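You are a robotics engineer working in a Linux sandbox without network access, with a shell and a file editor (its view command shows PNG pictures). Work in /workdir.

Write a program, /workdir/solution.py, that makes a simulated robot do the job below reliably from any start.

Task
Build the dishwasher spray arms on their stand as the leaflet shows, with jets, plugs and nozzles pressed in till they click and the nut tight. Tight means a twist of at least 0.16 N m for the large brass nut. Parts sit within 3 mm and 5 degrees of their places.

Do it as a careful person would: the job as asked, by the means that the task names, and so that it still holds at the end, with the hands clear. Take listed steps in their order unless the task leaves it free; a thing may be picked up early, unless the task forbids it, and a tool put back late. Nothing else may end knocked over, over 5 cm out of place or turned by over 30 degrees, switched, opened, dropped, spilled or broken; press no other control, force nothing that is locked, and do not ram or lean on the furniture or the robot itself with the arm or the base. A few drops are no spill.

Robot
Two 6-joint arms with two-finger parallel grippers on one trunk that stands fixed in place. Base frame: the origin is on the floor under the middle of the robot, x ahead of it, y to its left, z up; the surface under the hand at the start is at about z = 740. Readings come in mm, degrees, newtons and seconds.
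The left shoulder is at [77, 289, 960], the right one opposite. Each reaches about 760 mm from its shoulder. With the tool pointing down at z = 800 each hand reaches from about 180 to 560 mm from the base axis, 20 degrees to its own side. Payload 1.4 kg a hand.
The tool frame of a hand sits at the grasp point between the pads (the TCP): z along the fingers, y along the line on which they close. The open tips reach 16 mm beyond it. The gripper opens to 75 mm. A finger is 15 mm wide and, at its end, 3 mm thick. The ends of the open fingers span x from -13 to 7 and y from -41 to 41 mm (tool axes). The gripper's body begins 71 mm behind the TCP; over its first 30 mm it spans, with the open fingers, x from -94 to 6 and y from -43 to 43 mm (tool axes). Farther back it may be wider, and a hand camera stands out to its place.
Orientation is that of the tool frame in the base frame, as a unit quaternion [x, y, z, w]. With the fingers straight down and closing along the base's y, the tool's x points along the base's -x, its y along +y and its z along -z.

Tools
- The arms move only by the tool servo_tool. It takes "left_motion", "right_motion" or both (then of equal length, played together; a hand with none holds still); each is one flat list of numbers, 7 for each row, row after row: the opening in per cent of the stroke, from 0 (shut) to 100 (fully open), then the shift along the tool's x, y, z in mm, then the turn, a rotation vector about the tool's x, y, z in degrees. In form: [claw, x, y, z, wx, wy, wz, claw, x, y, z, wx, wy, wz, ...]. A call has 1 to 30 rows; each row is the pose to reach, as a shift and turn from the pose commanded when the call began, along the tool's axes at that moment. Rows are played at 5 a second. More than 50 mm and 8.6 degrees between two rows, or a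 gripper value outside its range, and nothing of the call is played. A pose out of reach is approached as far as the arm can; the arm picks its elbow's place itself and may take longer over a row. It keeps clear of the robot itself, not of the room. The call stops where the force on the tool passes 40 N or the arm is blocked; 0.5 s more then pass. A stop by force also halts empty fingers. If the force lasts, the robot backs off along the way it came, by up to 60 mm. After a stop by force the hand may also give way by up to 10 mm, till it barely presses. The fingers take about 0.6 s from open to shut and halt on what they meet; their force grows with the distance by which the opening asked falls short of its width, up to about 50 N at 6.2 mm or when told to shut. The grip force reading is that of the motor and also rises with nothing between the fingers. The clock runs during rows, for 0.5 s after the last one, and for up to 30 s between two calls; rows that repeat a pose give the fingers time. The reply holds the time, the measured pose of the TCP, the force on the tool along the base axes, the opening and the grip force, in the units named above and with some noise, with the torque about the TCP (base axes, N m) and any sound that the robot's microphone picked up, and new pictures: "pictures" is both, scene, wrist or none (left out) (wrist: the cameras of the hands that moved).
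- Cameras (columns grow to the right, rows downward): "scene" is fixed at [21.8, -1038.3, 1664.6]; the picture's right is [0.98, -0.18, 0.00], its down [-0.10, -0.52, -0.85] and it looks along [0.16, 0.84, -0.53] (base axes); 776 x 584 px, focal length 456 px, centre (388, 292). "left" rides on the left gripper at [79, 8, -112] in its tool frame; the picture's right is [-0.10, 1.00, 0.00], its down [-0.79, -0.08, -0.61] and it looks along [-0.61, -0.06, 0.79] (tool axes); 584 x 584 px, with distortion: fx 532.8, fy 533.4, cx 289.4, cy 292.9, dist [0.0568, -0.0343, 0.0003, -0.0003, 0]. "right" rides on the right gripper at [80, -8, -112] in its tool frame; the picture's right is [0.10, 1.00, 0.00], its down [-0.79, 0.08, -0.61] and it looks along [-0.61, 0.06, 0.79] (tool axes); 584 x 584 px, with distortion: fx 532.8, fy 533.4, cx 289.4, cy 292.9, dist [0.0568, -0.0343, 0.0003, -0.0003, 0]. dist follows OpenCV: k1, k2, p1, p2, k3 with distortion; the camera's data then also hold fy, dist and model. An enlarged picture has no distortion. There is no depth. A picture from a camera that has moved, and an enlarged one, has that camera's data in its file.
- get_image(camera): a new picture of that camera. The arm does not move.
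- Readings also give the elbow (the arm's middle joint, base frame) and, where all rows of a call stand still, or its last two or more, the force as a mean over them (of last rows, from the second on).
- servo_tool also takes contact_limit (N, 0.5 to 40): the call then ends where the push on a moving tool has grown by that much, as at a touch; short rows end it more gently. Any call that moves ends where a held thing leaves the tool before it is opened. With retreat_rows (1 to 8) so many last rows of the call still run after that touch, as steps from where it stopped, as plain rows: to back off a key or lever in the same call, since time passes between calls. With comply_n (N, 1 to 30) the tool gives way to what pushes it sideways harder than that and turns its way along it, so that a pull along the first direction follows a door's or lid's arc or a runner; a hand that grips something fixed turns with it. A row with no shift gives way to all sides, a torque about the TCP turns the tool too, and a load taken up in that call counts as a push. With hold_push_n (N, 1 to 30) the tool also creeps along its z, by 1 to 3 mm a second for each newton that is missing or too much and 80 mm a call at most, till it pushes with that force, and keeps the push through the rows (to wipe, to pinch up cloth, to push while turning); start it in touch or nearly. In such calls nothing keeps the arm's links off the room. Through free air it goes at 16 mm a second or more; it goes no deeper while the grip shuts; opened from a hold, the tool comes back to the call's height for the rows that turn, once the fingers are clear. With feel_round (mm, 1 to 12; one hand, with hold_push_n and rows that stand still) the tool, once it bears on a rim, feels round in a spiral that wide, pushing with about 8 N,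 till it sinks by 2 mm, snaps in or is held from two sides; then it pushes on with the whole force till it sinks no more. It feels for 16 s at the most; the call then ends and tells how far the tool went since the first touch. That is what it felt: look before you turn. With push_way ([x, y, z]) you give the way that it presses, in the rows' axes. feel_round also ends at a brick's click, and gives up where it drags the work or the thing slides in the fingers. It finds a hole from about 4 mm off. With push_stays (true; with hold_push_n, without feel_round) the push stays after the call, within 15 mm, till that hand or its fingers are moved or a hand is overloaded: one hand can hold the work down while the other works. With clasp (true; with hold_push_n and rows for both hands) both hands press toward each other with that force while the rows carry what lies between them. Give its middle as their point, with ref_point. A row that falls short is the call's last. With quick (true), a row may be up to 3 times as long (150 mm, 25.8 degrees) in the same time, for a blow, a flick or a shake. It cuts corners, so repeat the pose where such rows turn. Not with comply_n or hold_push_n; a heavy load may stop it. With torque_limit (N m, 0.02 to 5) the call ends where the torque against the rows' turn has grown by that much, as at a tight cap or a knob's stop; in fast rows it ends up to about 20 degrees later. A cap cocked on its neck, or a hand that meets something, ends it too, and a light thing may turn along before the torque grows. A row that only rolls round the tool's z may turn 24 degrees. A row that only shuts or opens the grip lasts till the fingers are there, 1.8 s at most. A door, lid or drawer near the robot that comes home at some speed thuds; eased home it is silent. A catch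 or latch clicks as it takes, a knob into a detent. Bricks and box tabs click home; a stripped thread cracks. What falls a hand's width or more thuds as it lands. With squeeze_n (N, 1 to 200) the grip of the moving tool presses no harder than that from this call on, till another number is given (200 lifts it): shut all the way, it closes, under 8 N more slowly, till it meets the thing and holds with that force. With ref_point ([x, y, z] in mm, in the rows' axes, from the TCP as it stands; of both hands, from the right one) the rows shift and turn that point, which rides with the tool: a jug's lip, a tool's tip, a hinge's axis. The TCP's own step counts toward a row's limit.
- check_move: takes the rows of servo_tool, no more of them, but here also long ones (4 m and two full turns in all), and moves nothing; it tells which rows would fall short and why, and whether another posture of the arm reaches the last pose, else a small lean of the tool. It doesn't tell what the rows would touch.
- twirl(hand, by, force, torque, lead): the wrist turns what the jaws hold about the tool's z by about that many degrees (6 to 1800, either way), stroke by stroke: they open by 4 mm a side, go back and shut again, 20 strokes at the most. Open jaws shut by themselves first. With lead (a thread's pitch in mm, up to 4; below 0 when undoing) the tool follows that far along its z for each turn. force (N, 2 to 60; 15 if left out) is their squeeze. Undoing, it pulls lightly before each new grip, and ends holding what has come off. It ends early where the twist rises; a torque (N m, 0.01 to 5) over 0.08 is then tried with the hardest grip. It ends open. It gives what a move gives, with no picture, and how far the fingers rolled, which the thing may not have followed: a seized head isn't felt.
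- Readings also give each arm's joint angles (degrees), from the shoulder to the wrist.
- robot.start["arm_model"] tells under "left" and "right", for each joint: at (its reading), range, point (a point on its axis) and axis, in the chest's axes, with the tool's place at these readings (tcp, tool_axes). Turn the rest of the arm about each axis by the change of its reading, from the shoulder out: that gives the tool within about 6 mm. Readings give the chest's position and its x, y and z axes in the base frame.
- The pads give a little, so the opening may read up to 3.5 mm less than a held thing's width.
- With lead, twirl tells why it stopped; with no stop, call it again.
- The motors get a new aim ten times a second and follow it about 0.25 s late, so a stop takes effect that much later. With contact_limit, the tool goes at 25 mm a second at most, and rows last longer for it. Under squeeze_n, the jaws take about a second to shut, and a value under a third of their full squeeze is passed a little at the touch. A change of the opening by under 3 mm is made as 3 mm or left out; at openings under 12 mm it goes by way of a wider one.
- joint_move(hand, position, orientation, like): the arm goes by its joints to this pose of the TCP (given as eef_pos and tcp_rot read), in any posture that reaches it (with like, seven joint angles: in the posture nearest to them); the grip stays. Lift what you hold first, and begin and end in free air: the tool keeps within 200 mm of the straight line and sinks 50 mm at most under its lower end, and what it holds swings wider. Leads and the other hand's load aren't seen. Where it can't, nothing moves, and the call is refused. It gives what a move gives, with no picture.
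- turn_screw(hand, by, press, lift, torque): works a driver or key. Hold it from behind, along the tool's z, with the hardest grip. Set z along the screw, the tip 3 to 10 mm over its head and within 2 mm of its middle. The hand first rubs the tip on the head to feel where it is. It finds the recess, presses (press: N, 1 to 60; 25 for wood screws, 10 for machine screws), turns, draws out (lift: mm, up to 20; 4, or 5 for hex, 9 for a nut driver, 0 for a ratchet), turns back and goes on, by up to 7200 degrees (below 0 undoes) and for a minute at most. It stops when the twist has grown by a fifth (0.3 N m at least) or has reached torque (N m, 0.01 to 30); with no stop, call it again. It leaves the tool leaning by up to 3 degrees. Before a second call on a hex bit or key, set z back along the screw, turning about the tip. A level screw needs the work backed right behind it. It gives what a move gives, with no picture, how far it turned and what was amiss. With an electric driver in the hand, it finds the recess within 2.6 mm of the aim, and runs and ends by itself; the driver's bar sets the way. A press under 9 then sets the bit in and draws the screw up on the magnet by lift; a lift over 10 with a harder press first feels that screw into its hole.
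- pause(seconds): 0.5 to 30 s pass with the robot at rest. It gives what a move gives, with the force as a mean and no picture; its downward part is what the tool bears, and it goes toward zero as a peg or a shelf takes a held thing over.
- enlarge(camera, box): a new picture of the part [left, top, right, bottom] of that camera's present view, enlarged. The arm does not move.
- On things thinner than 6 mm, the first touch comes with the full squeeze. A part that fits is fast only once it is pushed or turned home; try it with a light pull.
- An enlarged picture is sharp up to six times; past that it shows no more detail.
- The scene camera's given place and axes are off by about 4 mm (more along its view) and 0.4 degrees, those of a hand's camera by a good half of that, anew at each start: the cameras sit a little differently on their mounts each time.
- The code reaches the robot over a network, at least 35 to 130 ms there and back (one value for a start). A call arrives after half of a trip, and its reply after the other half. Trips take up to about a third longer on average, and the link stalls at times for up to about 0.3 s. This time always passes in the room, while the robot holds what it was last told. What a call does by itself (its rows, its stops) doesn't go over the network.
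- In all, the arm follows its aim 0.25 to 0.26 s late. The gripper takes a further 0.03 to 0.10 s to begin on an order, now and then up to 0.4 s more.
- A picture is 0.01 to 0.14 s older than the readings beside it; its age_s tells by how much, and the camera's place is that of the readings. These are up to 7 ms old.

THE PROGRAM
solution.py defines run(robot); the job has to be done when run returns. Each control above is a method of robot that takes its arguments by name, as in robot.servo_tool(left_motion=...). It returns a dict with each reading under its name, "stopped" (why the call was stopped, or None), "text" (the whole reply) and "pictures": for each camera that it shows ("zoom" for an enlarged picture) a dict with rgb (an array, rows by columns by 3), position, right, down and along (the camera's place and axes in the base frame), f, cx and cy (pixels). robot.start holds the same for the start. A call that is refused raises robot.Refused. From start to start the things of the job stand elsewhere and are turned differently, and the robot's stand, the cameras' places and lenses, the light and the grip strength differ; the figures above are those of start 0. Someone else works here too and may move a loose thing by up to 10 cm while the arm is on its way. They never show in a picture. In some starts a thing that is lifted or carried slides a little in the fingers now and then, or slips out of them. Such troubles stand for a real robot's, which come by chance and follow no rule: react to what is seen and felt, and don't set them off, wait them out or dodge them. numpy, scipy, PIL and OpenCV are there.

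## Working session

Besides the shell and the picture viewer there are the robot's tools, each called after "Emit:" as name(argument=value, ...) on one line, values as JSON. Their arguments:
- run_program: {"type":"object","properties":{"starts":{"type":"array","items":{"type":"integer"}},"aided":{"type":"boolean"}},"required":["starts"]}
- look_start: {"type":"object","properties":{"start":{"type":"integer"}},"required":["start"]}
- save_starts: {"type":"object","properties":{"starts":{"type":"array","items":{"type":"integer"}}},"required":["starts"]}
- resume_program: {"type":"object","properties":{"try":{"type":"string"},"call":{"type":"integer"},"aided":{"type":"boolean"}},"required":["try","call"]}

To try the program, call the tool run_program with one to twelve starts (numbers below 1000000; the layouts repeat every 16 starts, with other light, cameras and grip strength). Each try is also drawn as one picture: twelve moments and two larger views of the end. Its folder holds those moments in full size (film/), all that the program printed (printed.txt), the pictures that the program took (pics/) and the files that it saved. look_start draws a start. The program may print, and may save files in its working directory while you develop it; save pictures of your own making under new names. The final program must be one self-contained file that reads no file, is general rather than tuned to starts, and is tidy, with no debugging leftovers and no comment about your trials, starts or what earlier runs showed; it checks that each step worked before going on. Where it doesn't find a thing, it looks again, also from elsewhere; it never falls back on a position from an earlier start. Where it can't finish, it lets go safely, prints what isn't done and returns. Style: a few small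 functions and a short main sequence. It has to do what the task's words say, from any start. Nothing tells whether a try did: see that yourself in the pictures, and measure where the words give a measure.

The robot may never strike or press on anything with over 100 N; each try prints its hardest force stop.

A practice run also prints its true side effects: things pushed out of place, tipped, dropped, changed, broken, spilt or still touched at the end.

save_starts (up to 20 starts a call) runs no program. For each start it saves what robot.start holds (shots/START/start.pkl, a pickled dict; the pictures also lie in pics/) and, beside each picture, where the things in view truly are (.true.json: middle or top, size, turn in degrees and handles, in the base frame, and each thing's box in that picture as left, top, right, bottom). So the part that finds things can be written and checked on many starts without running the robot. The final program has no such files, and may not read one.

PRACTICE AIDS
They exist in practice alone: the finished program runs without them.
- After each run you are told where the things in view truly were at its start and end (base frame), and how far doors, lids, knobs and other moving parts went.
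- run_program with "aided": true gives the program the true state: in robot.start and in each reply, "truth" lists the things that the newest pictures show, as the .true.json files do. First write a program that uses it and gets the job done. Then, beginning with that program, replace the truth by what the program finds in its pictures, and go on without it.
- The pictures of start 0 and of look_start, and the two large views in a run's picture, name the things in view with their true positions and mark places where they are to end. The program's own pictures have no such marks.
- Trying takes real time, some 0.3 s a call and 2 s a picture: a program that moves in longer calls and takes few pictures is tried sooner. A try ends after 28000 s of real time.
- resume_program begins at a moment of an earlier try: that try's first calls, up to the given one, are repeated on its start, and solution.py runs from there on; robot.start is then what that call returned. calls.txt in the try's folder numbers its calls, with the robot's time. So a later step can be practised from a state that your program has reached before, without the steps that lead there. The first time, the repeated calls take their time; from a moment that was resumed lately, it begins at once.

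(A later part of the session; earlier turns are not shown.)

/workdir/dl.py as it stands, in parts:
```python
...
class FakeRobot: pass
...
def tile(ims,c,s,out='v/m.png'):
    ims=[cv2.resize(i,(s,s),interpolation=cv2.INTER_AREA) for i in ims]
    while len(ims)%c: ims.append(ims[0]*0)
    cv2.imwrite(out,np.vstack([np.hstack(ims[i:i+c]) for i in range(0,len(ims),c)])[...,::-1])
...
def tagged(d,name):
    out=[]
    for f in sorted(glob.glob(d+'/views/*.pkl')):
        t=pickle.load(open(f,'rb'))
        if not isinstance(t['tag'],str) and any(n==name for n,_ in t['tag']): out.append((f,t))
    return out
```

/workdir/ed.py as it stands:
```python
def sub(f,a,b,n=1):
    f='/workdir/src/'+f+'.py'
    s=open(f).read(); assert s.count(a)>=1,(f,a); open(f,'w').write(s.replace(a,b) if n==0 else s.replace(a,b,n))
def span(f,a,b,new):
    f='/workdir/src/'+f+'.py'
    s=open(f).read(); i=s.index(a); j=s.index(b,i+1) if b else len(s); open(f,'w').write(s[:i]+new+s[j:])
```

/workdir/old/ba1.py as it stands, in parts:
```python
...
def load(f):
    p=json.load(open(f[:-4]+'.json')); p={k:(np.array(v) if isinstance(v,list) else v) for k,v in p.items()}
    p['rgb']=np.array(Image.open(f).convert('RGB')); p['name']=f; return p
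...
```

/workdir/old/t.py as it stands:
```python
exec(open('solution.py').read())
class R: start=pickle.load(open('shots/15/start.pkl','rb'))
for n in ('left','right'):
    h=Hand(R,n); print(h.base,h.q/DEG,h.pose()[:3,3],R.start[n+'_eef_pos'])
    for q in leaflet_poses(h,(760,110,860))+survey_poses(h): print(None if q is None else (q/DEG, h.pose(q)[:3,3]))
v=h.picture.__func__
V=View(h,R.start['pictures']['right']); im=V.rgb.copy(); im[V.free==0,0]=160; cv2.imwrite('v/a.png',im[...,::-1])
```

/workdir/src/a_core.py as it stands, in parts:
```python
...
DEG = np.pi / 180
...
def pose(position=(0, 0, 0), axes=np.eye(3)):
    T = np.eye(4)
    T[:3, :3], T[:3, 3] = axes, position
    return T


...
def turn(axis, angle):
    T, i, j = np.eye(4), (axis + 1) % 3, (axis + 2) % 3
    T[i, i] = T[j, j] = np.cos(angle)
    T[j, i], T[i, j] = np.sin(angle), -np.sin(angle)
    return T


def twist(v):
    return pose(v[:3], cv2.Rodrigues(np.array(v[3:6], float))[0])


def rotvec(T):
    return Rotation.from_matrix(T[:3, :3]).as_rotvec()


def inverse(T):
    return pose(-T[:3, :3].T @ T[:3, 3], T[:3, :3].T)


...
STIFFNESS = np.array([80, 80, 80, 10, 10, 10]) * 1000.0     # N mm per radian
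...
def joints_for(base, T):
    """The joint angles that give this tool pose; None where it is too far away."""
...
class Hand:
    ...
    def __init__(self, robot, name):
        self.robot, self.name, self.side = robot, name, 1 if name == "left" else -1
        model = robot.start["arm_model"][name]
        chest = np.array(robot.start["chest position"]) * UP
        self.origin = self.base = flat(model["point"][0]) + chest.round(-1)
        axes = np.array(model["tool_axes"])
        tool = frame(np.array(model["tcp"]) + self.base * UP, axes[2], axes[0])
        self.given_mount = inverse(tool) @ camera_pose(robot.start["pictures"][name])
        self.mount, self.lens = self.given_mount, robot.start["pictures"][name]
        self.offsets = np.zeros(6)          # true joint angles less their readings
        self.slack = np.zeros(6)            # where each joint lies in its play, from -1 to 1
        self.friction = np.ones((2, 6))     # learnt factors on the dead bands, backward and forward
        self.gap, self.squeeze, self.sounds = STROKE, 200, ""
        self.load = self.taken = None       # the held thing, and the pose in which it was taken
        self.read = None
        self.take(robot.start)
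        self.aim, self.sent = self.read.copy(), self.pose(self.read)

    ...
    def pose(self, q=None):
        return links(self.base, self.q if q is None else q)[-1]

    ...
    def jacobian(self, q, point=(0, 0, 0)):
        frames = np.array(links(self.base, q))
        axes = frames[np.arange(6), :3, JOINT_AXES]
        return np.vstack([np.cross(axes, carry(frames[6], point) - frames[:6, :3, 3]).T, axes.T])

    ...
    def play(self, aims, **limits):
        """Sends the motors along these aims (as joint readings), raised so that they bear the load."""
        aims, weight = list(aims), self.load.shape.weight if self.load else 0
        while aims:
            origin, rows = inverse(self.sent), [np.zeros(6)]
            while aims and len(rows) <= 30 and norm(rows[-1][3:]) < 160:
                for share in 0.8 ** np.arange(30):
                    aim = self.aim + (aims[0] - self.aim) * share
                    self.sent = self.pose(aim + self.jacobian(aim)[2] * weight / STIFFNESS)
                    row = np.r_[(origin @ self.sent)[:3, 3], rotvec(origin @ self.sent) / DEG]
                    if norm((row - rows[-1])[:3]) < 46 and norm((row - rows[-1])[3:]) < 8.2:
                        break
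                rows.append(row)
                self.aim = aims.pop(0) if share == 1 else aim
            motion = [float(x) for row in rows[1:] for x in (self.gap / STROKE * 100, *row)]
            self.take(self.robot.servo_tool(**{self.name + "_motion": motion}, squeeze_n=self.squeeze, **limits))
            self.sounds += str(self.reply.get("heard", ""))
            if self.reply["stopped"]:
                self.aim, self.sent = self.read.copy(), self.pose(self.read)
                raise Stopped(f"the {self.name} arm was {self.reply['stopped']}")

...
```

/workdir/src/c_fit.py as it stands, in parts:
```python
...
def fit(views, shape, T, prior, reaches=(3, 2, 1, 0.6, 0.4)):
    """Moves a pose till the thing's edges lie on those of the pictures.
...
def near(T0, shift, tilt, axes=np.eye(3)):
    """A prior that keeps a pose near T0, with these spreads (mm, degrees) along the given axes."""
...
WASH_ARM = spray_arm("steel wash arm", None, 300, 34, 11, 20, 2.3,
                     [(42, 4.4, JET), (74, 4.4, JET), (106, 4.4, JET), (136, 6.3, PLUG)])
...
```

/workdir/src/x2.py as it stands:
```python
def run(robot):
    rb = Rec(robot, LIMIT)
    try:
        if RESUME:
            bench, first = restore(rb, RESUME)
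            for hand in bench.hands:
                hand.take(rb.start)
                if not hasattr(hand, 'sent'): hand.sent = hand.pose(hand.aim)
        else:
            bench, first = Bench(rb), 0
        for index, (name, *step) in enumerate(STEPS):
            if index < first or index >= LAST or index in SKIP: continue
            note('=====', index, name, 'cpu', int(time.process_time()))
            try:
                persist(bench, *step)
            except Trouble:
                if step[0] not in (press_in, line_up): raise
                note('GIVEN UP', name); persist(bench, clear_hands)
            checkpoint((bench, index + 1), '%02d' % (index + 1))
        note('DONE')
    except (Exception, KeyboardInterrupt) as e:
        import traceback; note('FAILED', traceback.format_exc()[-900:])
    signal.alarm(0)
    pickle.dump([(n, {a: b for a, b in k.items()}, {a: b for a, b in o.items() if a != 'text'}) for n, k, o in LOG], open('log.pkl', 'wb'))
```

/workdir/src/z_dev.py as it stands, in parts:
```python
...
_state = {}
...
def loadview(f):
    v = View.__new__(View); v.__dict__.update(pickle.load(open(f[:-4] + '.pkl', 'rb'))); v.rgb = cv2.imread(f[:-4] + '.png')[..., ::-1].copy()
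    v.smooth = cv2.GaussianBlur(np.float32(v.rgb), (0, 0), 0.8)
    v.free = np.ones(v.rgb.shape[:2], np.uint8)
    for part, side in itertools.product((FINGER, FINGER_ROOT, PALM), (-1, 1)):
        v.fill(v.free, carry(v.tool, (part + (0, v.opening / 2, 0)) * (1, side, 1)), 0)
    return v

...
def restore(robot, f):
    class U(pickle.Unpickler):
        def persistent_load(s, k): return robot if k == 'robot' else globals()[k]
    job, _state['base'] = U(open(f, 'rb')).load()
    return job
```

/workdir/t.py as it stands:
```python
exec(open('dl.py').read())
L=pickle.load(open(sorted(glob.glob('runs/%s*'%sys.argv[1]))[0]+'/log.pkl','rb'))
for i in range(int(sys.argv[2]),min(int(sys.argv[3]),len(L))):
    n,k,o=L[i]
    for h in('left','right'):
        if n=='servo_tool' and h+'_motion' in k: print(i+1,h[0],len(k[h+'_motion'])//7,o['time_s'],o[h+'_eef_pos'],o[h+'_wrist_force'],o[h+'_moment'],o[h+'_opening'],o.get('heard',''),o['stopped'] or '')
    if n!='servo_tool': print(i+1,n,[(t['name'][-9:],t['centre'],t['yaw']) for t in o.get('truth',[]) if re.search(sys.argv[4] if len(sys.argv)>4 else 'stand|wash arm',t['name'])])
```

```bash
cd /workdir && cat > e3.py <<'EOF'
exec(open('dl.py').read())
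def P(o,h): return pose(o[h+'_eef_pos'],Rotation.from_quat(o[h+'_tcp_rot']).as_matrix())
def chain(d,h):
    L=pickle.load(open(d+'/log.pkl','rb')); b,_=restore(FakeRobot(),d+'/cp_02.pkl'); H=b.hands[h=='right']; n0=_state['base']
    rel=lambda k: twist(np.r_[k[h+'_motion'][-6:-3],np.array(k[h+'_motion'][-3:])*DEG])
    C=pose(H.origin-H.base)@H.sent
    for n,k,o in L[:n0][::-1]:
        if n=='servo_tool' and h+'_motion' in k: C=C@inverse(rel(k))
    out=[]
    for i,(n,k,o) in enumerate(L):
        if n=='servo_tool' and h+'_motion' in k:
            C=C@rel(k)
            if o['stopped']: C=P(o,h)
            out.append((i+1,len(k[h+'_motion'])//7,C,P(o,h),o))
    return H,out
if __name__=='__main__':
    d=glob.glob('runs/%s'%sys.argv[1])[0]; h=sys.argv[2]; H,out=chain(d,h)
    for i,n,C,M,o in out:
        qc,qm=joints_for(H.origin,C),joints_for(H.origin,M)
        if int(sys.argv[3])<=i<=int(sys.argv[4]): print(i,n,M[:3,3].round(),(C-M)[:3,3].round(1),(rotvec(C@inverse(M))/DEG).round(1),(qm/DEG).round(),None if qc is None else ((qc-qm)/DEG).round(1))
EOF
python e3.py 037_start48 right 0 92; grep -n "out of reach" runs/037*/notes.txt | cut -c1-40,100-260 | head -50
```

```text
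1 11 [ 206. -446.  954.] [-21.3  -3.4  -2.8] [-1.1 -0.6 -1.6] [-45. -14.  32.  62.   1.  -0.] [-4.7 -3.9  3.4 -0.7  0.3 -3.2]
17 29 [ 362.  -84. 1014.] [-22.2  -3.4  -7.7] [-1.7 -0.3 -0.2] [ 62.   1.  50. -25. -59. -80.] [ 3.8 -1.1  2.9  1.1 -4.1  1.8]
19 8 [ 416. -164. 1051.] [-21.2  -2.9   9.7] [ 2.1 -0.4  0.1] [ 37. -17.  41.   5. -24. -70.] [ 2.  -5.5  1.6  3.3 -1.1  2.4]
21 14 [ 451. -230.  985.] [-18.9  -0.8  -1. ] [ 1.6  1.4 -0.3] [ -1.   3.  19.  31.  34. -31.] [-0.8 -3.2  3.4  0.8  1.5  0.6]
23 10 [529. -88. 994.] [-22.3   5.4  -6.3] [0.8 2.4 0.5] [ 12.  33. -18.  38.  35.  20.] [ 0.9 -3.3  6.4 -1.8  0.8  1.3]
25 9 [ 420.  -14. 1074.] [-25.3  -5.8  15.6] [ 0.8 -1.6 -0.9] [ 40.  25. -34.  66. -11.  22.] [ 2.1 -6.5  6.1 -0.8 -2.   2.3]
27 16 [ 496. -163. 1080.] [-16.5  -3.9  -9.7] [ 1.4  1.8 -0.6] [ -3.  31. -23.  59.  61.  46.] [-0.9 -3.9  8.8 -3.6  1.3  0.6]
29 11 [459.  30. 977.] [-22.   -2.1  12.1] [ 1.6 -1.6 -1. ] [ 32.  17.  33. -28.   9.  93.] [ 2.  -4.9  5.7 -3.2 -2.6  1.5]
31 21 [440. -20. 937.] [-21.2  -3.4  -8.2] [-2.   0.5  1.1] [ 37.  40. -30.  67. -13.  55.] [ 1.8 -3.4  7.3 -2.1 -1.4  0.4]
34 10 [331. -51. 977.] [-27.1  -4.5   5.6] [ 0.9  1.  -1.7] [30. 20. -5. 73. 14. 77.] [ 1.  -6.2  7.2 -1.3  1.2  2.8]
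38 10 [ 338. -290.  974.] [-19.8  -1.7   2.4] [ 0.6 -2.4  0.1] [-19.   9.  13.  76.  22.  63.] [-2.2 -5.2  5.4 -1.3  1.  -2.8]
43 9 [ 395. -434.  975.] [-14.3 -13.4  -3.8] [-1.4  0.  -1.6] [-35.  17.   0.  71.  15.  81.] [-2.7 -1.9  3.  -1.6 -1.1 -1.1]
46 13 [ 505. -324.  938.] [-12.1  -2.1  -6.6] [-1.5 -0.7  1. ] [ -3.  32. -18.  63. -13.  58.] [ 0.2 -3.7  7.4 -4.7 -1.2 -1.2]
49 8 [ 488. -178.  937.] [-19.1   0.2   8.3] [ 0.2 -1.9  1.3] [ 16.  32. -17.  62. -13.  57.] [ 0.8 -6.5  8.2 -3.7 -0.2 -0.5]
52 15 [ 241. -458.  958.] [-19.2  -1.9  -1.8] [-0.3 -1.4  0.7] [-41. -11.  29.  57.  -1.   4.] [-4.2 -4.1  3.6 -0.8  2.1 -4.5]
76 17 [ 474. -495.  807.] [-10.4  -2.2  -5. ] [ 0.  -1.6  1.2] [-34.  41.   3.  34.  38. -78.] [-1.5 -0.9  3.3 -1.8  1.5 -3.1]
78 5 [ 474. -496.  778.] [-24.5  -0.2 -13.4] [1.3 0.1 0.4] [-34.  46.   1.  33.  38. -81.] [-2.3 -0.7  5.1 -1.6  1.4 -3.2]
79 1 [ 474. -496.  779.] [-14.4  -5.8   8.4] [-1.  -1.4  0.3] [-34.  45.   1.  33.  38. -81.] [-1.8 -3.3  4.  -0.7  0.4 -2.7]
80 1 [ 473. -499.  783.] [-19.6  -4.4  10.4] [-1.2 -1.4  0.4] [-34.  45.   1.  34.  39. -82.] [-2.  -4.5  5.6 -1.   0.3 -3.1]
81 1 [ 474. -499.  786.] [-19.5  -5.3  10.9] [-1.2 -1.3  0.4] [-34.  44.   2.  34.  39. -82.] [-2.1 -4.3  5.2 -0.6  0.3 -3.2]
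82 1 [ 474. -499.  786.] [-19.4  -5.3  10.9] [-1.2 -1.3  0.4] [-34.  44.   2.  34.  39. -82.] [-2.1 -4.3  5.1 -0.6  0.2 -3.1]
83 7 [ 476. -498.  767.] [-28.5  -0.5 -18.6] [ 0.   1.6 -0.1] [-34.  47.   1.  32.  39. -82.] [-1.9 -0.5  5.8 -2.3 -0.6 -2.6]
84 1 [ 477. -497.  771.] [-25.3  -1.4  -9. ] [0.4 1.7 0.7] [-34.  48.  -1.  34.  39. -82.] [-1.9 -0.9  3.7  1.  -0.4 -3.4]
85 1 [ 469. -494.  764.] [-21.8  -7.8   0.2] [-1.9 -0.9 -0. ] [-35.  47.   2.  33.  40. -83.] [-2.2 -3.3  6.2 -2.8 -0.7 -3. ]
86 1 [ 474. -499.  767.] [-15.8 -12.   11.3] [-3.  -2.4  0.2] [-35.  47.   2.  31.  40. -82.] [-2.2 -4.5  5.7 -2.8 -0.6 -3.3]
87 1 [ 476. -501.  769.] [-16.6 -10.4  11.8] [-2.7 -2.2  0.2] [-35.  47.   2.  30.  40. -83.] [-2.1 -4.6  5.7 -2.5 -0.5 -3.1]
88 5 [ 500. -506.  782.] [-24.    4.5 -12.1] [ 1.2  2.2 -0.5] [-34.  48.  -3.  31.  40. -82.] [-1.2 -1.1  4.8 -0.6 -0.1 -1. ]
89 5 [ 524. -507.  793.] [-23.3   1.2 -11.6] [ 1.   2.1 -0.5] [-32.  49.  -7.  31.  40. -80.] [-1.3 -1.2  4.6 -0.4 -0.1 -1.2]
90 7 [ 543. -506.  834.] [-16.2  -2.7  19.3] [-1.  -1.1 -0.3] [-31.  49. -16.  40.  40. -79.] [-1.2 -5.4  5.3 -0.5  0.  -1.2]
91 16 [431. -82. 964.] [-27.3  -5.8   6.2] [-0.7 -0.5 -1.2] [ 31.  27. -15.  60.  -7.  26.] [ 1.7 -6.2  7.4 -0.9 -1.8  2.5]
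runs/037_start50/notes.txt:15:[57 162s] an: row 2 (row 2: joint 4 at its end (1 is at the shoulder); short by 10.0 mm and 2.0 degrees)
runs/037_start50/notes.txt:17:[61 170s] an: row 1 (row 1: joint 4 at its end (1 is at the shoulder); short by 19.0 mm and 6.0 degrees)
runs/037_start50/notes.txt:18:[63 176s] an: row 27 (row 27: the arm can't take that pose from this posture; short by 5.0 mm and 2.0 degrees)
runs/037_start50/notes.txt:19:[64 177s] an: row 1 (row 1: the arm can't take that pose from this posture; short by 17.0 mm and 6.0 degrees)
runs/037_start50/notes.txt:20:[66 183s] an: row 15 (row 15: joint 6 at its end (1 is at the shoulder); short by 8.0 mm and 2.0 degrees)
runs/037_start50/notes.txt:22:[70 202s] an: row 5 (row 5: joint 6 at its end (1 is at the shoulder); short by 18.0 mm and 8.0 degrees)
runs/037_start50/notes.txt:23:[71 202s] an: row 1 (row 1: joint 6 at its end (1 is at the shoulder); short by 17.0 mm and 7.0 degrees)
runs/037_start50/notes.txt:29:[74 227s] an: row 3 (row 3: joint 6 at its end (1 is at the shoulder); short by 10.0 mm and 7.0 degrees)
runs/037_start50/notes.txt:40:[115 313s]can: row 15 (row 15: joint 4 at its end (1 is at the shoulder); short by 3.0 mm and 1.0 degrees)
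runs/037_start50/notes.txt:43:[119 320s]can: row 1 (row 1: joint 4 at its end (1 is at the shoulder); short by 30.0 mm and 5.0 degrees)
runs/037_start50/notes.txt:58:[121 328s]can: row 1 (row 1: joint 4 at its end (1 is at the shoulder); short by 37.0 mm and 4.0 degrees)
runs/037_start50/notes.txt:63:[137 347s]can: row 1 (row 1: joint 4 at its end (1 is at the shoulder); short by 38.0 mm and 6.0 degrees)
runs/037_start50/notes.txt:70:[150 370s]can: row 1 (row 1: joint 4 at its end (1 is at the shoulder); short by 38.0 mm and 6.0 degrees)
runs/037_start50/notes.txt:76:[154 377s]can: row 1 (row 1: joint 4 at its end (1 is at the shoulder); short by 42.0 mm and 7.0 degrees)
runs/037_start50/notes.txt:79:[156 379s]can: row 1 (row 1: joint 4 at its end (1 is at the shoulder); short by 38.0 mm and 6.0 degrees)
runs/037_start50/notes.txt:81:[160 388s]can: row 1 (row 1: joint 4 at its end (1 is at the shoulder); short by 42.0 mm and 6.0 degrees)
runs/037_start50/notes.txt:84:[163 393s]can: row 1 (row 1: joint 4 at its end (1 is at the shoulder); short by 44.0 mm and 4.0 degrees)
runs/037_start50/notes.txt:87:[166 399s]can: row 1 (row 1: joint 4 at its end (1 is at the shoulder); short by 32.0 mm and 6.0 degrees)
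runs/037_start50/notes.txt:90:[170 409s]can: row 10 (row 10: the arm would meet the robot's body; short by 5.0 mm and 1.0 degrees)
runs/037_start50/notes.txt:93:[176 421s]can: row 3 (row 3: joint 6 at its end (1 is at the shoulder); short by 17.0 mm and 5.0 degrees)
runs/037_start50/notes.txt:94:[177 422s]can: row 1 (row 1: joint 6 at its end (1 is at the shoulder); short by 29.0 mm and 5.0 degrees)
runs/037_start52/notes.txt:105:[227 509s can: row 2 (row 2: the arm can't take that pose from this posture; short by 8.0 mm and 1.0 degrees)
runs/037_start52/notes.txt:108:[229 511s can: row 1 (row 1: the arm can't take that pose from this posture; short by 45.0 mm and 6.0 degrees)
runs/037_start52/notes.txt:114:[233 521s can: row 1 (row 1: the arm can't take that pose from this posture; short by 43.0 mm and 6.0 degrees)
runs/037_start52/notes.txt:118:[235 523s can: row 1 (row 1: the arm can't take that pose from this posture; short by 12.0 mm and 4.0 degrees)
runs/037_start52/notes.txt:123:[236 525s can: row 1 (row 1: the arm can't take that pose from this posture; short by 41.0 mm and 7.0 degrees)
runs/037_start52/notes.txt:124:[240 535s can: row 1 (row 1: the arm can't take that pose from this posture; short by 36.0 mm and 6.0 degrees)
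runs/037_start52/notes.txt:129:[245 542s can: row 1 (row 1: the arm can't take that pose from this posture; short by 31.0 mm and 6.0 degrees)
runs/037_start52/notes.txt:132:[248 547s can: row 24 (row 24: joint 3 at its end (1 is at the shoulder); short by 29.0 mm and 4.0 degrees)
runs/037_start52/notes.txt:133:[249 548s can: row 1 (row 1: joint 3 at its end (1 is at the shoulder); short by 31.0 mm and 5.0 degrees)
runs/037_start52/notes.txt:135:[252 553s can: row 3 (row 3: joint 6 at its end (1 is at the shoulder); short by 46.0 mm and 8.0 degrees)
runs/037_start52/notes.txt:140:[256 561s can: row 1 (row 1: joint 6 at its end (1 is at the shoulder); short by 28.0 mm and 5.0 degrees)
runs/037_start52/notes.txt:142:[258 562s can: row 1 (row 1: joint 6 at its end (1 is at the shoulder); short by 10.0 mm and 7.0 degrees)
runs/037_start52/notes.txt:143:[259 563s can: row 1 (row 1: joint 6 at its end (1 is at the shoulder); short by 22.0 mm and 6.0 degrees)
runs/037_start52/notes.txt:144:[261 564s can: row 2 (row 2: joint 6 at its end (1 is at the shoulder); short by 20.0 mm and 8.0 degrees)
runs/037_start52/notes.txt:145:[262 565s can: row 1 (row 1: joint 6 at its end (1 is at the shoulder); short by 33.0 mm and 7.0 degrees)
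runs/037_start52/notes.txt:296:[370 756s can: row 12 (row 12: the arm would meet the robot's body; short by 9.0 mm and 2.0 degrees)
runs/037_start52/notes.txt:571:[737 1730m can: row 3 (row 3: the arm would meet the robot's body; short by 10.0 mm and 0.0 degrees)
```

```bash
cd /workdir && cat > e1.py <<'EOF'
from ed import *
sub('a_core','self.aim, self.sent = self.read.copy(), self.pose(self.read)','self.aim = self.sent = self.read',0)
sub('a_core','origin, rows = inverse(self.sent), [np.zeros(6)]','origin, rows = inverse(self.pose(self.sent)), [np.zeros(6)]')
sub('a_core','''                    self.sent = self.pose(aim + self.jacobian(aim)[2] * weight / STIFFNESS)
                    row = np.r_[(origin @ self.sent)[:3, 3], rotvec(origin @ self.sent) / DEG]
''','''                    self.sent = aim + self.jacobian(aim)[2] * weight / STIFFNESS
                    step = origin @ self.pose(self.sent)
                    row = np.r_[step[:3, 3], rotvec(step) / DEG]
''')
sub('x2',"                if not hasattr(hand, 'sent'): hand.sent = hand.pose(hand.aim)\n",'')
EOF
python e1.py; cat > e4.py <<'EOF'
exec(open('dl.py').read())
for d in sorted(glob.glob('runs/037*')):
    b,_=restore(FakeRobot(),d+'/cp_02.pkl'); print(d[-2:],[(h.base-h.origin).round() for h in b.hands])
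EOF
python e4.py; sed -n '/===== 4/,/\[269/p' runs/037_start49/notes.txt | grep -v " load \|stops so" | cut -c1-170 | head -70
```

```text
48 [array([-2., 10.,  8.]), array([21.,  2.,  2.])]
49 [array([-3.,  2., 12.]), array([-8., -1.,  7.])]
50 [array([16., -6.,  4.]), array([ 5., -1.,  6.])]
51 [array([ 6., -4.,  6.]), array([-0.,  5.,  5.])]
52 [array([11., -6.,  6.]), array([-6., -6.,  7.])]
53 [array([-10.,  -1.,  11.]), array([-3.,  3.,  6.])]
54 [array([ 5., -0.,  8.]), array([3., 3., 9.])]
55 [array([ 9., -1.,  6.]), array([-6.,  5.,  8.])]
[131 343s] ===== 4 jet 1 cpu 54
[131 343s] holes [7.   0.66 7.   0.66 7.   0.35]
[131 343s] direct blue jet [451.82 354.27 755.87] 0.88 left
[133 347s] refit blue jet [449.98 353.56 758.67] [-1.84 -0.71  2.81] [-0.18  0.56 -0.14] 0.8
[144 355s] gripped left 6.69 13.9 [ 2.07  0.46 11.32]
[146 359s] setting left 0.71 -45.4
[149 369s] measure [ 3.75  1.35 22.41] [-0.73  0.61] [-1.78  1.92 -1.4 ] [ 0.08  0.1  57.3 ] 0.78
[149 369s] landing 10.87 22.42
[154 376s] measure [9.73 1.69 0.91] [1.68 0.16] [-1.84  2.93 -4.81] [-0.11  0.36 57.29] 0.6
[154 376s] landing 9.83 0.85
[159 383s] measure [-0.2   1.97  1.25] [3.48 0.37] [-3.21  3.53 -2.09] [ 0.12  0.3  57.29] 0.74
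[159 383s] landing 1.99 1.26
[164 390s] measure [-1.22  0.8  14.2 ] [6.64 2.46] [-2.38  2.9  -2.16] [ 0.22  0.35 57.29] 0.73
[164 390s] landing 3.62 14.2
[169 396s] measure [5.91 0.22 3.43] [3.14 0.72] [-3.05  1.68 -1.61] [ 0.32  0.35 57.29] 0.75
[169 396s] landing 6.79 3.43
[174 402s] measure [3.75 0.84 1.02] [4.41 1.12] [-2.53  2.83 -2.21] [ 0.27  0.46 57.29] 0.74
[174 402s] landing 3.84 1.01
[179 408s] measure [0.1  0.4  1.98] [6.32 0.94] [-2.04  3.54 -1.85] [ 0.31  0.43 57.29] 0.75
[179 408s] landing 0.65 1.98
[181 413s] push 7 [ -9.53   5.82 -10.3 ] [3.3, -2.4, 5.9] 13.9
[182 415s] push 13 [-10.71   6.14 -14.03] [3.6, -3.8, 13.2] 13.9
[183 417s] push 17 [-12.54   6.91 -16.45] [3.0, -4.0, 17.5] 13.9
[184 419s] push 21 [-13.41   7.21 -17.98] [2.6, -2.4, 20.1] 13.9
[188 425s] measure [ 5.45  5.71 19.71] [7.01 0.16] [-1.28  1.6  -1.7 ] [ 0.1   0.11 57.3 ] 0.73
[188 425s] landing 13.53 19.72
[193 431s] measure [4.34 0.1  5.45] [2.93 0.85] [-1.97  1.17 -1.54] [ 0.21  0.17 57.3 ] 0.73
[193 431s] landing 5.89 5.45
[198 437s] measure [1.32 0.88 4.3 ] [4.58 0.34] [-1.89  2.17 -2.42] [ 0.3   0.21 57.29] 0.74
[198 437s] landing 2.73 4.31
[203 442s] measure [2.92 0.99 2.81] [5.1  0.88] [-1.43  2.65 -2.33] [ 0.35  0.26 57.29] 0.73
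[203 443s] landing 3.74 2.82
[208 447s] measure [1.79 0.91 9.08] [6.92 2.09] [-0.64  1.47 -2.19] [ 0.33  0.33 57.29] 0.71
[208 447s] landing 4.79 9.08
[213 453s] measure [ 2.59 -0.45  5.54] [3.92 1.05] [-1.63  0.89 -2.11] [ 0.39  0.37 57.29] 0.74
[213 453s] landing 4.15 5.53
[218 458s] measure [-0.32  0.37  3.  ] [4.7  0.55] [-1.75  2.85 -2.45] [ 0.42  0.35 57.29] 0.73
[218 458s] landing 0.67 3.0
[220 463s] push 7 [ -9.09   8.3  -10.82] [4.6, -6.6, 7.6] 13.9
[221 464s] push 13 [ -9.99   8.25 -14.3 ] [3.1, -3.0, 13.8] 13.9
[222 466s] push 17 [-11.82   8.22 -16.56] [2.6, -3.1, 17.1] 13.9
[223 467s] push 21 [-12.53   8.47 -18.25] [3.0, -2.2, 22.1] 13.9
[227 474s] measure [ 4.03  2.08 19.54] [5.24 0.07] [-1.47  1.6  -1.6 ] [ 0.12  0.1  57.3 ] 0.72
[227 474s] landing 10.52 19.55
[232 479s] measure [3.32 1.64 1.54] [ 3.5  -0.23] [-0.61  3.59 -1.94] [ 0.12  0.26 57.3 ] 0.72
[232 479s] landing 3.9 1.54
[237 485s] measure [2.4  1.61 4.08] [4.33 0.34] [-1.36  4.35 -1.98] [ 0.25  0.27 57.29] 0.72
[237 485s] landing 3.97 4.08
[242 491s] measure [-2.11 -0.36 10.98] [6.28 1.66] [-1.05  3.73 -2.41] [ 0.32  0.31 57.29] 0.75
[242 491s] landing 1.3 10.97
[247 497s] measure [3.75 1.05 2.74] [3.88 0.57] [-0.84  3.58 -2.08] [ 0.41  0.31 57.29] 0.73
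[247 497s] landing 4.52 2.74
[252 503s] measure [2.63 0.54 2.42] [4.08 0.78] [-2.11  4.22 -3.13] [ 0.52  0.29 57.29] 0.74
[252 503s] landing 3.2 2.43
[257 510s] measure [3.37 1.13 1.49] [4.89 0.92] [-2.59  5.27 -4.62] [ 0.52  0.35 57.29] 0.75
[257 510s] landing 3.74 1.5
[263 519s] push 7 [-10.44   8.52 -10.6 ] [4.2, -3.1, 7.9] 13.9
[264 521s] push 13 [-11.27   9.3  -14.3 ] [4.8, -3.1, 14.2] 13.9
[265 523s] push 17 [-12.44   9.79 -16.31] [3.0, -1.9, 16.8] 13.9
[266 525s] push 21 [-13.55  10.59 -18.39] [3.3, -3.2, 22.7] 13.9
[269 530s] TROUBLE a blue jet does not click in
```

```bash
cd /workdir && F='stops so\|out of reach'; sed -n '/===== 14/,/\[848/p' runs/037_start49/notes.txt | grep -v " load \|$F" | cut -c1-150 | tail -42;  python t.py 037_start49 764 769 | cut -c1-200; echo; sed -n '/===== 3/,/\[162/p' runs/037_start53/notes.txt | grep -v "$F" | cut -c1-170 
```

```text
[771 1348s] holes [7.   2.2  7.   0.58]
[771 1348s] setting right 0.4 -47.07
[773 1358s] measure [4.48 1.66 8.48] [-2.84 -0.5 ] [-1.49 -1.43 -4.81] [-0.07 -0.18 57.3 ] 0.81
[773 1358s] landing 6.41 8.47
[778 1367s] measure [ 2.06 -0.68  1.54] [3.03 4.39] [-0.53 -0.86 -2.  ] [-0.01 -0.34 57.29] 0.77
[778 1367s] landing 2.24 1.54
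[783 1376s] measure [0.35 2.43 1.36] [1.04 2.31] [-2.   -2.23 -5.24] [-0.05 -0.51 57.29] 0.81
[783 1376s] landing 2.53 1.34
[788 1385s] measure [ 2.16  1.71 -1.52] [0.74 5.27] [-2.25 -2.73 -5.56] [-0.08 -0.53 57.29] 0.68
[788 1385s] landing 2.12 -1.54
[793 1395s] measure [ 3.86 -0.18 -1.33] [4.17 2.9 ] [-1.11 -3.02 -7.64] [-0.18 -0.56 57.29] 0.74
[793 1395s] landing 3.48 -1.35
[798 1405s] measure [ 1.13  3.41 -0.56] [4.63 3.24] [-1.64 -3.2  -6.87] [-0.23 -0.66 57.29] 0.77
[798 1405s] landing 3.23 -0.61
[803 1414s] measure [1.52 2.69 0.46] [4.2  5.15] [-1.45 -2.62 -5.44] [-0.28 -0.53 57.29] 0.81
[803 1414s] landing 2.96 0.43
[809 1429s] push 7 [ -4.84  -4.05 -21.64] [0.4, 0.9, 10.2] 12.2
[810 1433s] push 13 [ -5.84  -4.79 -25.42] [-0.9, -0.2, 16.7] 12.2
[811 1437s] push 17 [ -6.59  -5.42 -27.74] [-0.7, -1.0, 20.9] 12.2
[812 1442s] STOP stopped in row 5 (right hand): the arm was blocked; the commanded pose is now the measured one
[812 1442s] TEXT stopped in row 5 (right hand): the arm was blocked; the commanded pose is now the measured one
[812 1442s] TROUBLE the right arm was stopped in row 5 (right hand): the arm was blocked; the commanded pose is now the measured one
[815 1456s] find stand 0.3
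[815 1457s] angle green rinse arm -170.69 [ 0.22 -0.86 -2.17] 0.52
[815 1458s] angle steel wash arm -5.86 [ 0.83 -0.68 -1.23] 0.78
[815 1458s] holes [7.   2.14 7.   0.72]
[815 1458s] setting right 0.56 -46.85
[817 1471s] measure [3.7  1.49 7.87] [-2.56 -0.1 ] [ 0.31 -0.73 -4.48] [-0.06 -0.05 57.3 ] 0.93
[817 1471s] landing 5.49 7.86
[822 1482s] measure [ 0.93 -2.47 -0.67] [4.19 1.52] [-0.47  0.28 -7.64] [-0.18 -0.05 57.3 ] 0.8
[822 1482s] landing 2.59 -0.67
[827 1492s] measure [ 3.93 -1.45 -2.01] [3.4  0.25] [ 0.14 -0.09 -9.1 ] [-0.25 -0.06 57.3 ] 0.76
[827 1492s] landing 3.54 -2.03
[832 1502s] measure [ 2.76 -1.03 -1.83] [ 3.83 -0.54] [ 0.96 -0.98 -9.77] [-0.31 -0.1  57.29] 0.74
[832 1502s] landing 2.34 -1.84
[837 1512s] measure [ 0.76 -0.53 -0.89] [ 3.6  -1.03] [ 0.89 -1.95 -9.8 ] [-0.36 -0.13 57.29] 0.77
[837 1512s] landing 0.66 -0.9
[842 1523s] measure [ 0.69 -0.41 -0.46] [ 3.82 -1.21] [ 1.19 -2.57 -9.73] [-0.42 -0.14 57.29] 0.78
[842 1523s] landing 0.56 -0.47
[844 1530s] push 7 [ -4.04   5.24 -24.92] [-3.0, -0.4, 10.3] 12.2
[845 1534s] TEXT heard: snap
[845 1534s] push 13 [ -4.79   6.26 -31.97] [-2.4, 0.6, 15.5] 12.2
765 r 5 951.9 [458.0, 24.7, 858.9] [4.5, 4.0, 6.6] [-0.1, -0.11, 0.05] 12.2  
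766 r 5 953.4 [456.8, 23.6, 853.8] [5.3, 4.6, 11.6] [-0.1, -0.23, 0.09] 12.2  
767 r 5 955.0 [455.3, 22.0, 849.4] [5.2, 4.8, 17.5] [-0.04, -0.15, 0.12] 12.2  
768 r 5 957.1 [457.9, 23.4, 857.6] [-1.5, 0.3, 2.5] [0.1, 0.01, 0.03] 12.2  stopped in row 5 (right hand): the arm was blocked; the commanded pose is now the measured one
769 r 5 958.6 [456.3, 19.7, 882.7] [-0.5, 0.1, -3.3] [0.03, -0.12, -0.04] 12.2  

[130 339s] ===== 3 the wash arm cpu 60
[130 339s] direct steel wash arm [340.32 -11.69 762.75] 0.05 right
[132 346s] refit steel wash arm [337.21  -8.29 765.09] [-3.11  3.4   2.34] [-0.04  2.1   0.02] 0.71
[143 360s] gripped right 12.11 10.0 [10.77 11.05 12.28]
[145 362s] TROUBLE the fingers missed the steel wash arm
[148 370s] find stand 0.55
[152 378s] identify white ring [370.42   5.91 765.33] [-0.08 -0.08  0.99] 0.35
[152 378s] locate steel wash arm [368.73   7.52 760.38] 0.65
[152 379s] direct steel wash arm [368.73   7.52 760.38] 0.14 left
[155 387s] refit steel wash arm [365.7    4.33 761.14] [-3.02 -3.19  0.76] [-0.82  1.75  1.09] 0.21
[155 388s] TROUBLE the steel wash arm is not where it was
[157 392s] find stand 0.56
[160 396s] identify white ring [387.9  151.84 746.5 ] [ 0. -0.  1.] 0.68
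[160 396s] locate steel wash arm [367.5    4.59 761.02] 0.56
[160 396s] anchor white ring [389.26 152.29 745.09] -1.42 [-0.02 -0.29 -0.  ] 0.36
[160 397s] direct steel wash arm [367.5    4.59 761.02] 0.21 left
[162 402s] refit steel wash arm [365.96   4.05 761.36] [-1.54 -0.55  0.34] [-0.83  1.58  0.22] 0.21
```

```bash
cd /workdir && F='stops so\|out of reach'; sed -n '/===== 11/,/\[373/p' runs/037_start50/notes.txt | grep -v "$F" | cut -c1-150; echo;  sed -n '/===== 11/,/\[366/p' runs/037_start52/notes.txt | grep -v "$F" | cut -c1-150; sed -n '/===== 12/,/\[769/p' runs/037_start52/notes.txt | grep -v "$F" | cut -c1-150
```

```text
[332 615s] ===== 11 plug 2 cpu 87
[332 615s] holes [7] 165 [0.26]
[332 615s] swing 152.59 317.59
[338 634s] angle steel wash arm -119.33 [ 1.96 -0.03 -2.26] 0.78
[338 634s] swing -119.33 317.59
[342 646s] angle steel wash arm -55.97 [ 2.46  0.86 -2.05] 0.76
[342 647s] swing -55.97 317.59
[346 655s] angle steel wash arm -57.03 [ 2.16  0.79 -2.31] 0.75
[346 655s] swing -57.03 317.59
[350 664s] angle steel wash arm -57.54 [ 2.23  0.79 -2.06] 0.76
[350 664s] swing -57.54 317.59
[354 673s] angle steel wash arm -59.16 [ 2.15  0.88 -2.07] 0.78
[354 673s] swing -59.16 317.59
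[358 681s] angle steel wash arm -61.75 [ 2.11  0.56 -2.29] 0.78
[358 681s] swing -61.75 317.59
[362 689s] angle steel wash arm -64.19 [ 2.34  1.15 -2.05] 0.78
[362 689s] swing -64.19 317.59
[366 699s] angle steel wash arm -65.16 [ 2.27  0.71 -2.24] 0.78
[366 699s] TROUBLE the steel wash arm does not turn as it should
[368 703s] find stand 0.19
[370 707s] find stand 0.39
[370 708s] angle steel wash arm -65.07 [ 0.67  0.4  -2.81] 0.75
[370 708s] holes [0.36]
[370 708s] direct red plug [621.9  263.75 755.08] 1.05 left
[373 716s] refit red plug [619.27 271.13 755.43] [-2.63  7.38  0.34] [-0.93 -0.33  0.21] 0.0

[331 659s] ===== 11 plug 2 cpu 98
[331 659s] holes [1.93] -105 [0.27]
[331 659s] swing 86.27 -18.73
[338 674s] angle steel wash arm -94.89 [-0.79 -1.77 -1.75] 0.58
[338 674s] swing -94.89 -18.73
[342 683s] angle steel wash arm 53.34 [-2.64 -2.57 -1.5 ] 0.3
[342 683s] swing 53.34 -18.73
[346 693s] angle steel wash arm -94.73 [-1.35 -1.04 -1.86] 0.57
[346 693s] swing -94.73 -18.73
[350 703s] angle steel wash arm -94.69 [-1.21 -1.63 -1.91] 0.6
[350 703s] swing -94.69 -18.73
[354 712s] angle steel wash arm -94.7 [-1.27 -1.7  -2.05] 0.58
[354 712s] swing -94.7 -18.73
[358 723s] angle steel wash arm -94.73 [-1.24 -1.76 -1.77] 0.6
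[358 723s] swing -94.73 -18.73
[362 733s] angle steel wash arm -94.74 [-1.14 -1.55 -2.2 ] 0.58
[362 733s] swing -94.74 -18.73
[366 744s] angle steel wash arm -94.78 [-1.8  -1.64 -2.13] 0.58
[738 1732s] ===== 12 the spacer cpu 220
[738 1733s] direct orange spacer [ 320.14 -263.34  755.14] 0.1 right
[740 1736s] refit orange spacer [ 322.13 -267.95  755.61] [ 2.   -4.61  0.47] [-0.13 -0.28  3.01] 0.83
[751 1744s] gripped right 8.49 25.2 [ 4.89 -9.98 11.16]
[753 1747s] load orange spacer [14.9   0.67 13.3 ] [-3.39  0.67  1.38] [-0.47 -8.17  0.41] 0.26 7 25.2
[753 1747s] TROUBLE the orange spacer is not held properly
[755 1752s] find stand 0.17
[757 1757s] find stand 0.12
[759 1762s] find stand 0.18
[761 1768s] find stand 0.12
[761 1768s] TROUBLE the stand was not found
[763 1773s] find stand 0.11
[765 1778s] find stand 0.12
[767 1784s] find stand 0.19
[769 1789s] find stand 0.12
```

```bash
cd /workdir && ls runs/037_start52/pics | tail -8; ls runs/037_start52/pics | wc -l; grep -h "find stand" runs/037*/notes.txt | awk '{printf "%s ", $NF}'; python - <<'EOF'
exec(open('/workdir/dl.py').read())
fs=sorted(glob.glob('/workdir/runs/037_start52/pics/*.png'))[-4:]
ims=[cv2.imread(f)[...,::-1] for f in fs]
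js=sorted(glob.glob('/workdir/runs/037_start53/views/*.jpg'))[-2:]
ims+=[cv2.imread(f)[...,::-1] for f in js]
tile(ims,3,480)
EOF
```

```text
839_right.json
839_right.png
841_right.json
841_right.png
843_right.json
843_right.png
845_right.json
845_right.png
584
0.65 0.64 0.65 0.64 0.29 0.3 0.38 0.28 0.3 0.17 0.29 0.27 0.31 0.26 0.51 0.51 0.19 0.39 0.18 0.39 0.12 0.3 0.13 0.3 0.09 0.31 0.12 0.3 0.49 0.48 0.46 0.46 0.6 0.35 0.27 0.35 0.29 0.14 0.31 0.16 0.29 0.16 0.3 0.38 0.36 0.33 0.33 0.17 0.12 0.18 0.12 0.11 0.12 0.19 0.12 0.13 0.13 0.19 0.12 0.13 0.12 0.19 0.13 0.51 0.63 0.62 0.55 0.56 0.56 0.55 0.48 0.48 0.47 0.47 0.44 0.45 0.41 0.41 0.22 0.24 0.24 0.26 0.3 0.29 0.31 0.29 
```

View /workdir/v/m.png

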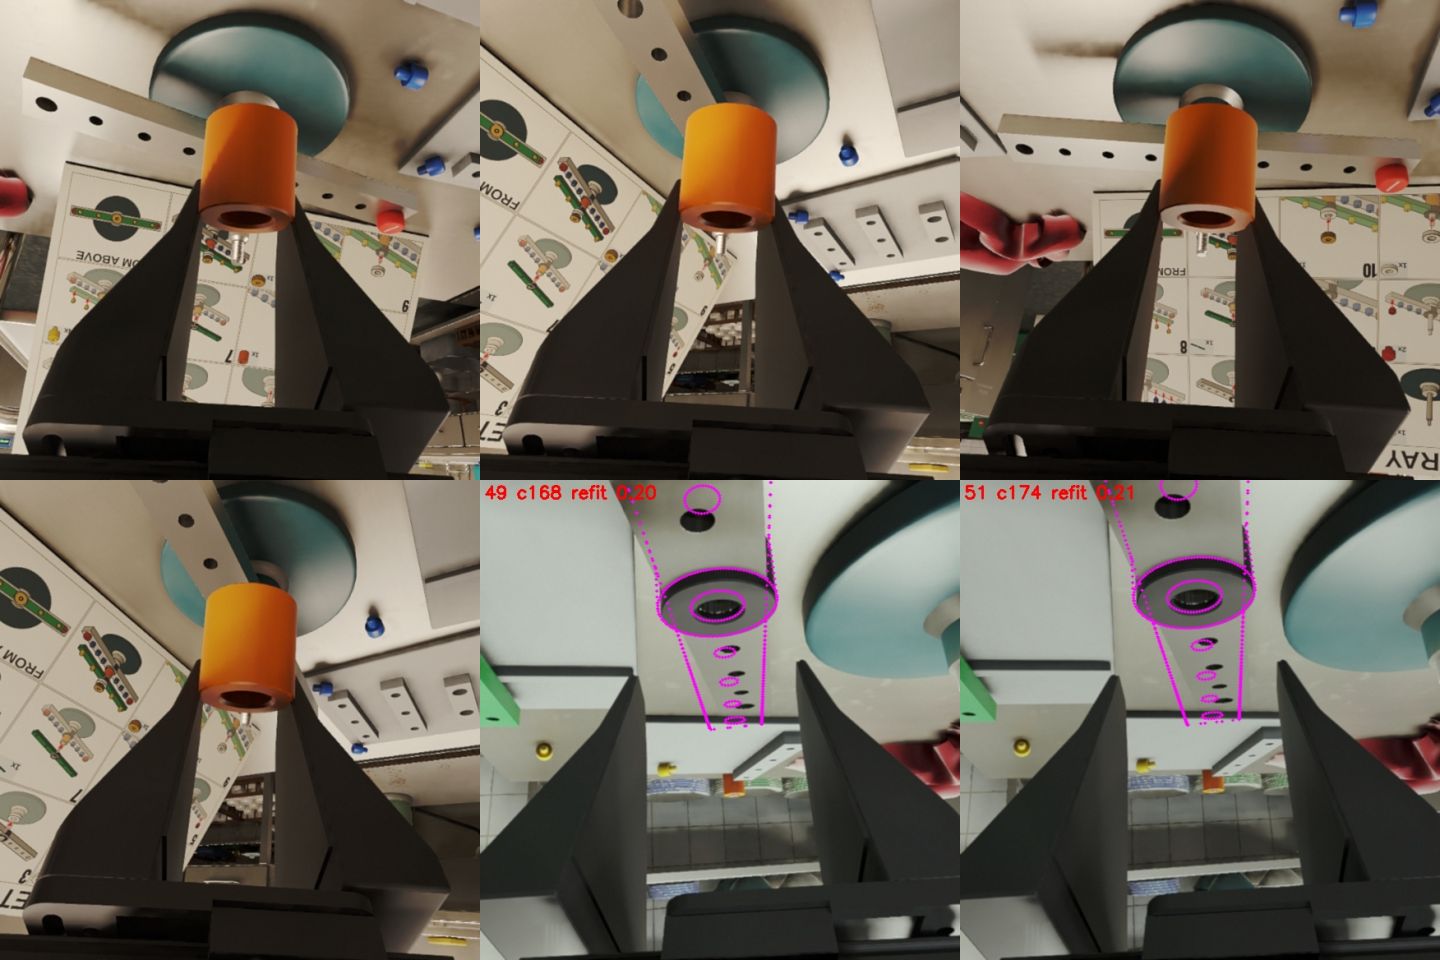

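```bash
cd /workdir && cat > e4.py <<'EOF'
exec(open('dl.py').read())
d='runs/037_start53'
for f,t in tagged(d,'steel wash arm'):
    v=loadview(f); T0=t['tag'][0][1]; t0=time.process_time()
    out=[]
    for p,y in ((0,0),(3,0),(-3,0),(0,3),(0,-3)):
        S=T0@turn(1,p*DEG)@turn(2,y*DEG)
        T,s=fit([v],WASH_ARM,S,near(S,(4,4,3),(5,5,5)),(6,4,3,2,1,.6,.4))
        out.append('%.2f'%s); 
        if p==0 and y==0: out.append((rotvec(inverse(T0)@T)/DEG).round(1))
    print(f[-7:],out,round(time.process_time()-t0,2))
EOF
python e4.py
```

```text
041.pkl ['0.72', array([-0., -0., -0.]), '0.72', '0.72', '0.72', '0.72'] 0.75
044.pkl ['0.34', array([-0.3,  0.3,  3.7]), '0.34', '0.60', '0.34', '0.22'] 0.56
047.pkl ['0.35', array([-0.2,  0.5,  4.8]), '0.35', '0.60', '0.35', '0.20'] 0.6
049.pkl ['0.36', array([-0.7,  0.3,  4.4]), '0.35', '0.63', '0.35', '0.20'] 0.55
051.pkl ['0.34', array([-0.2,  0.5,  4.9]), '0.34', '0.60', '0.34', '0.20'] 0.46
```

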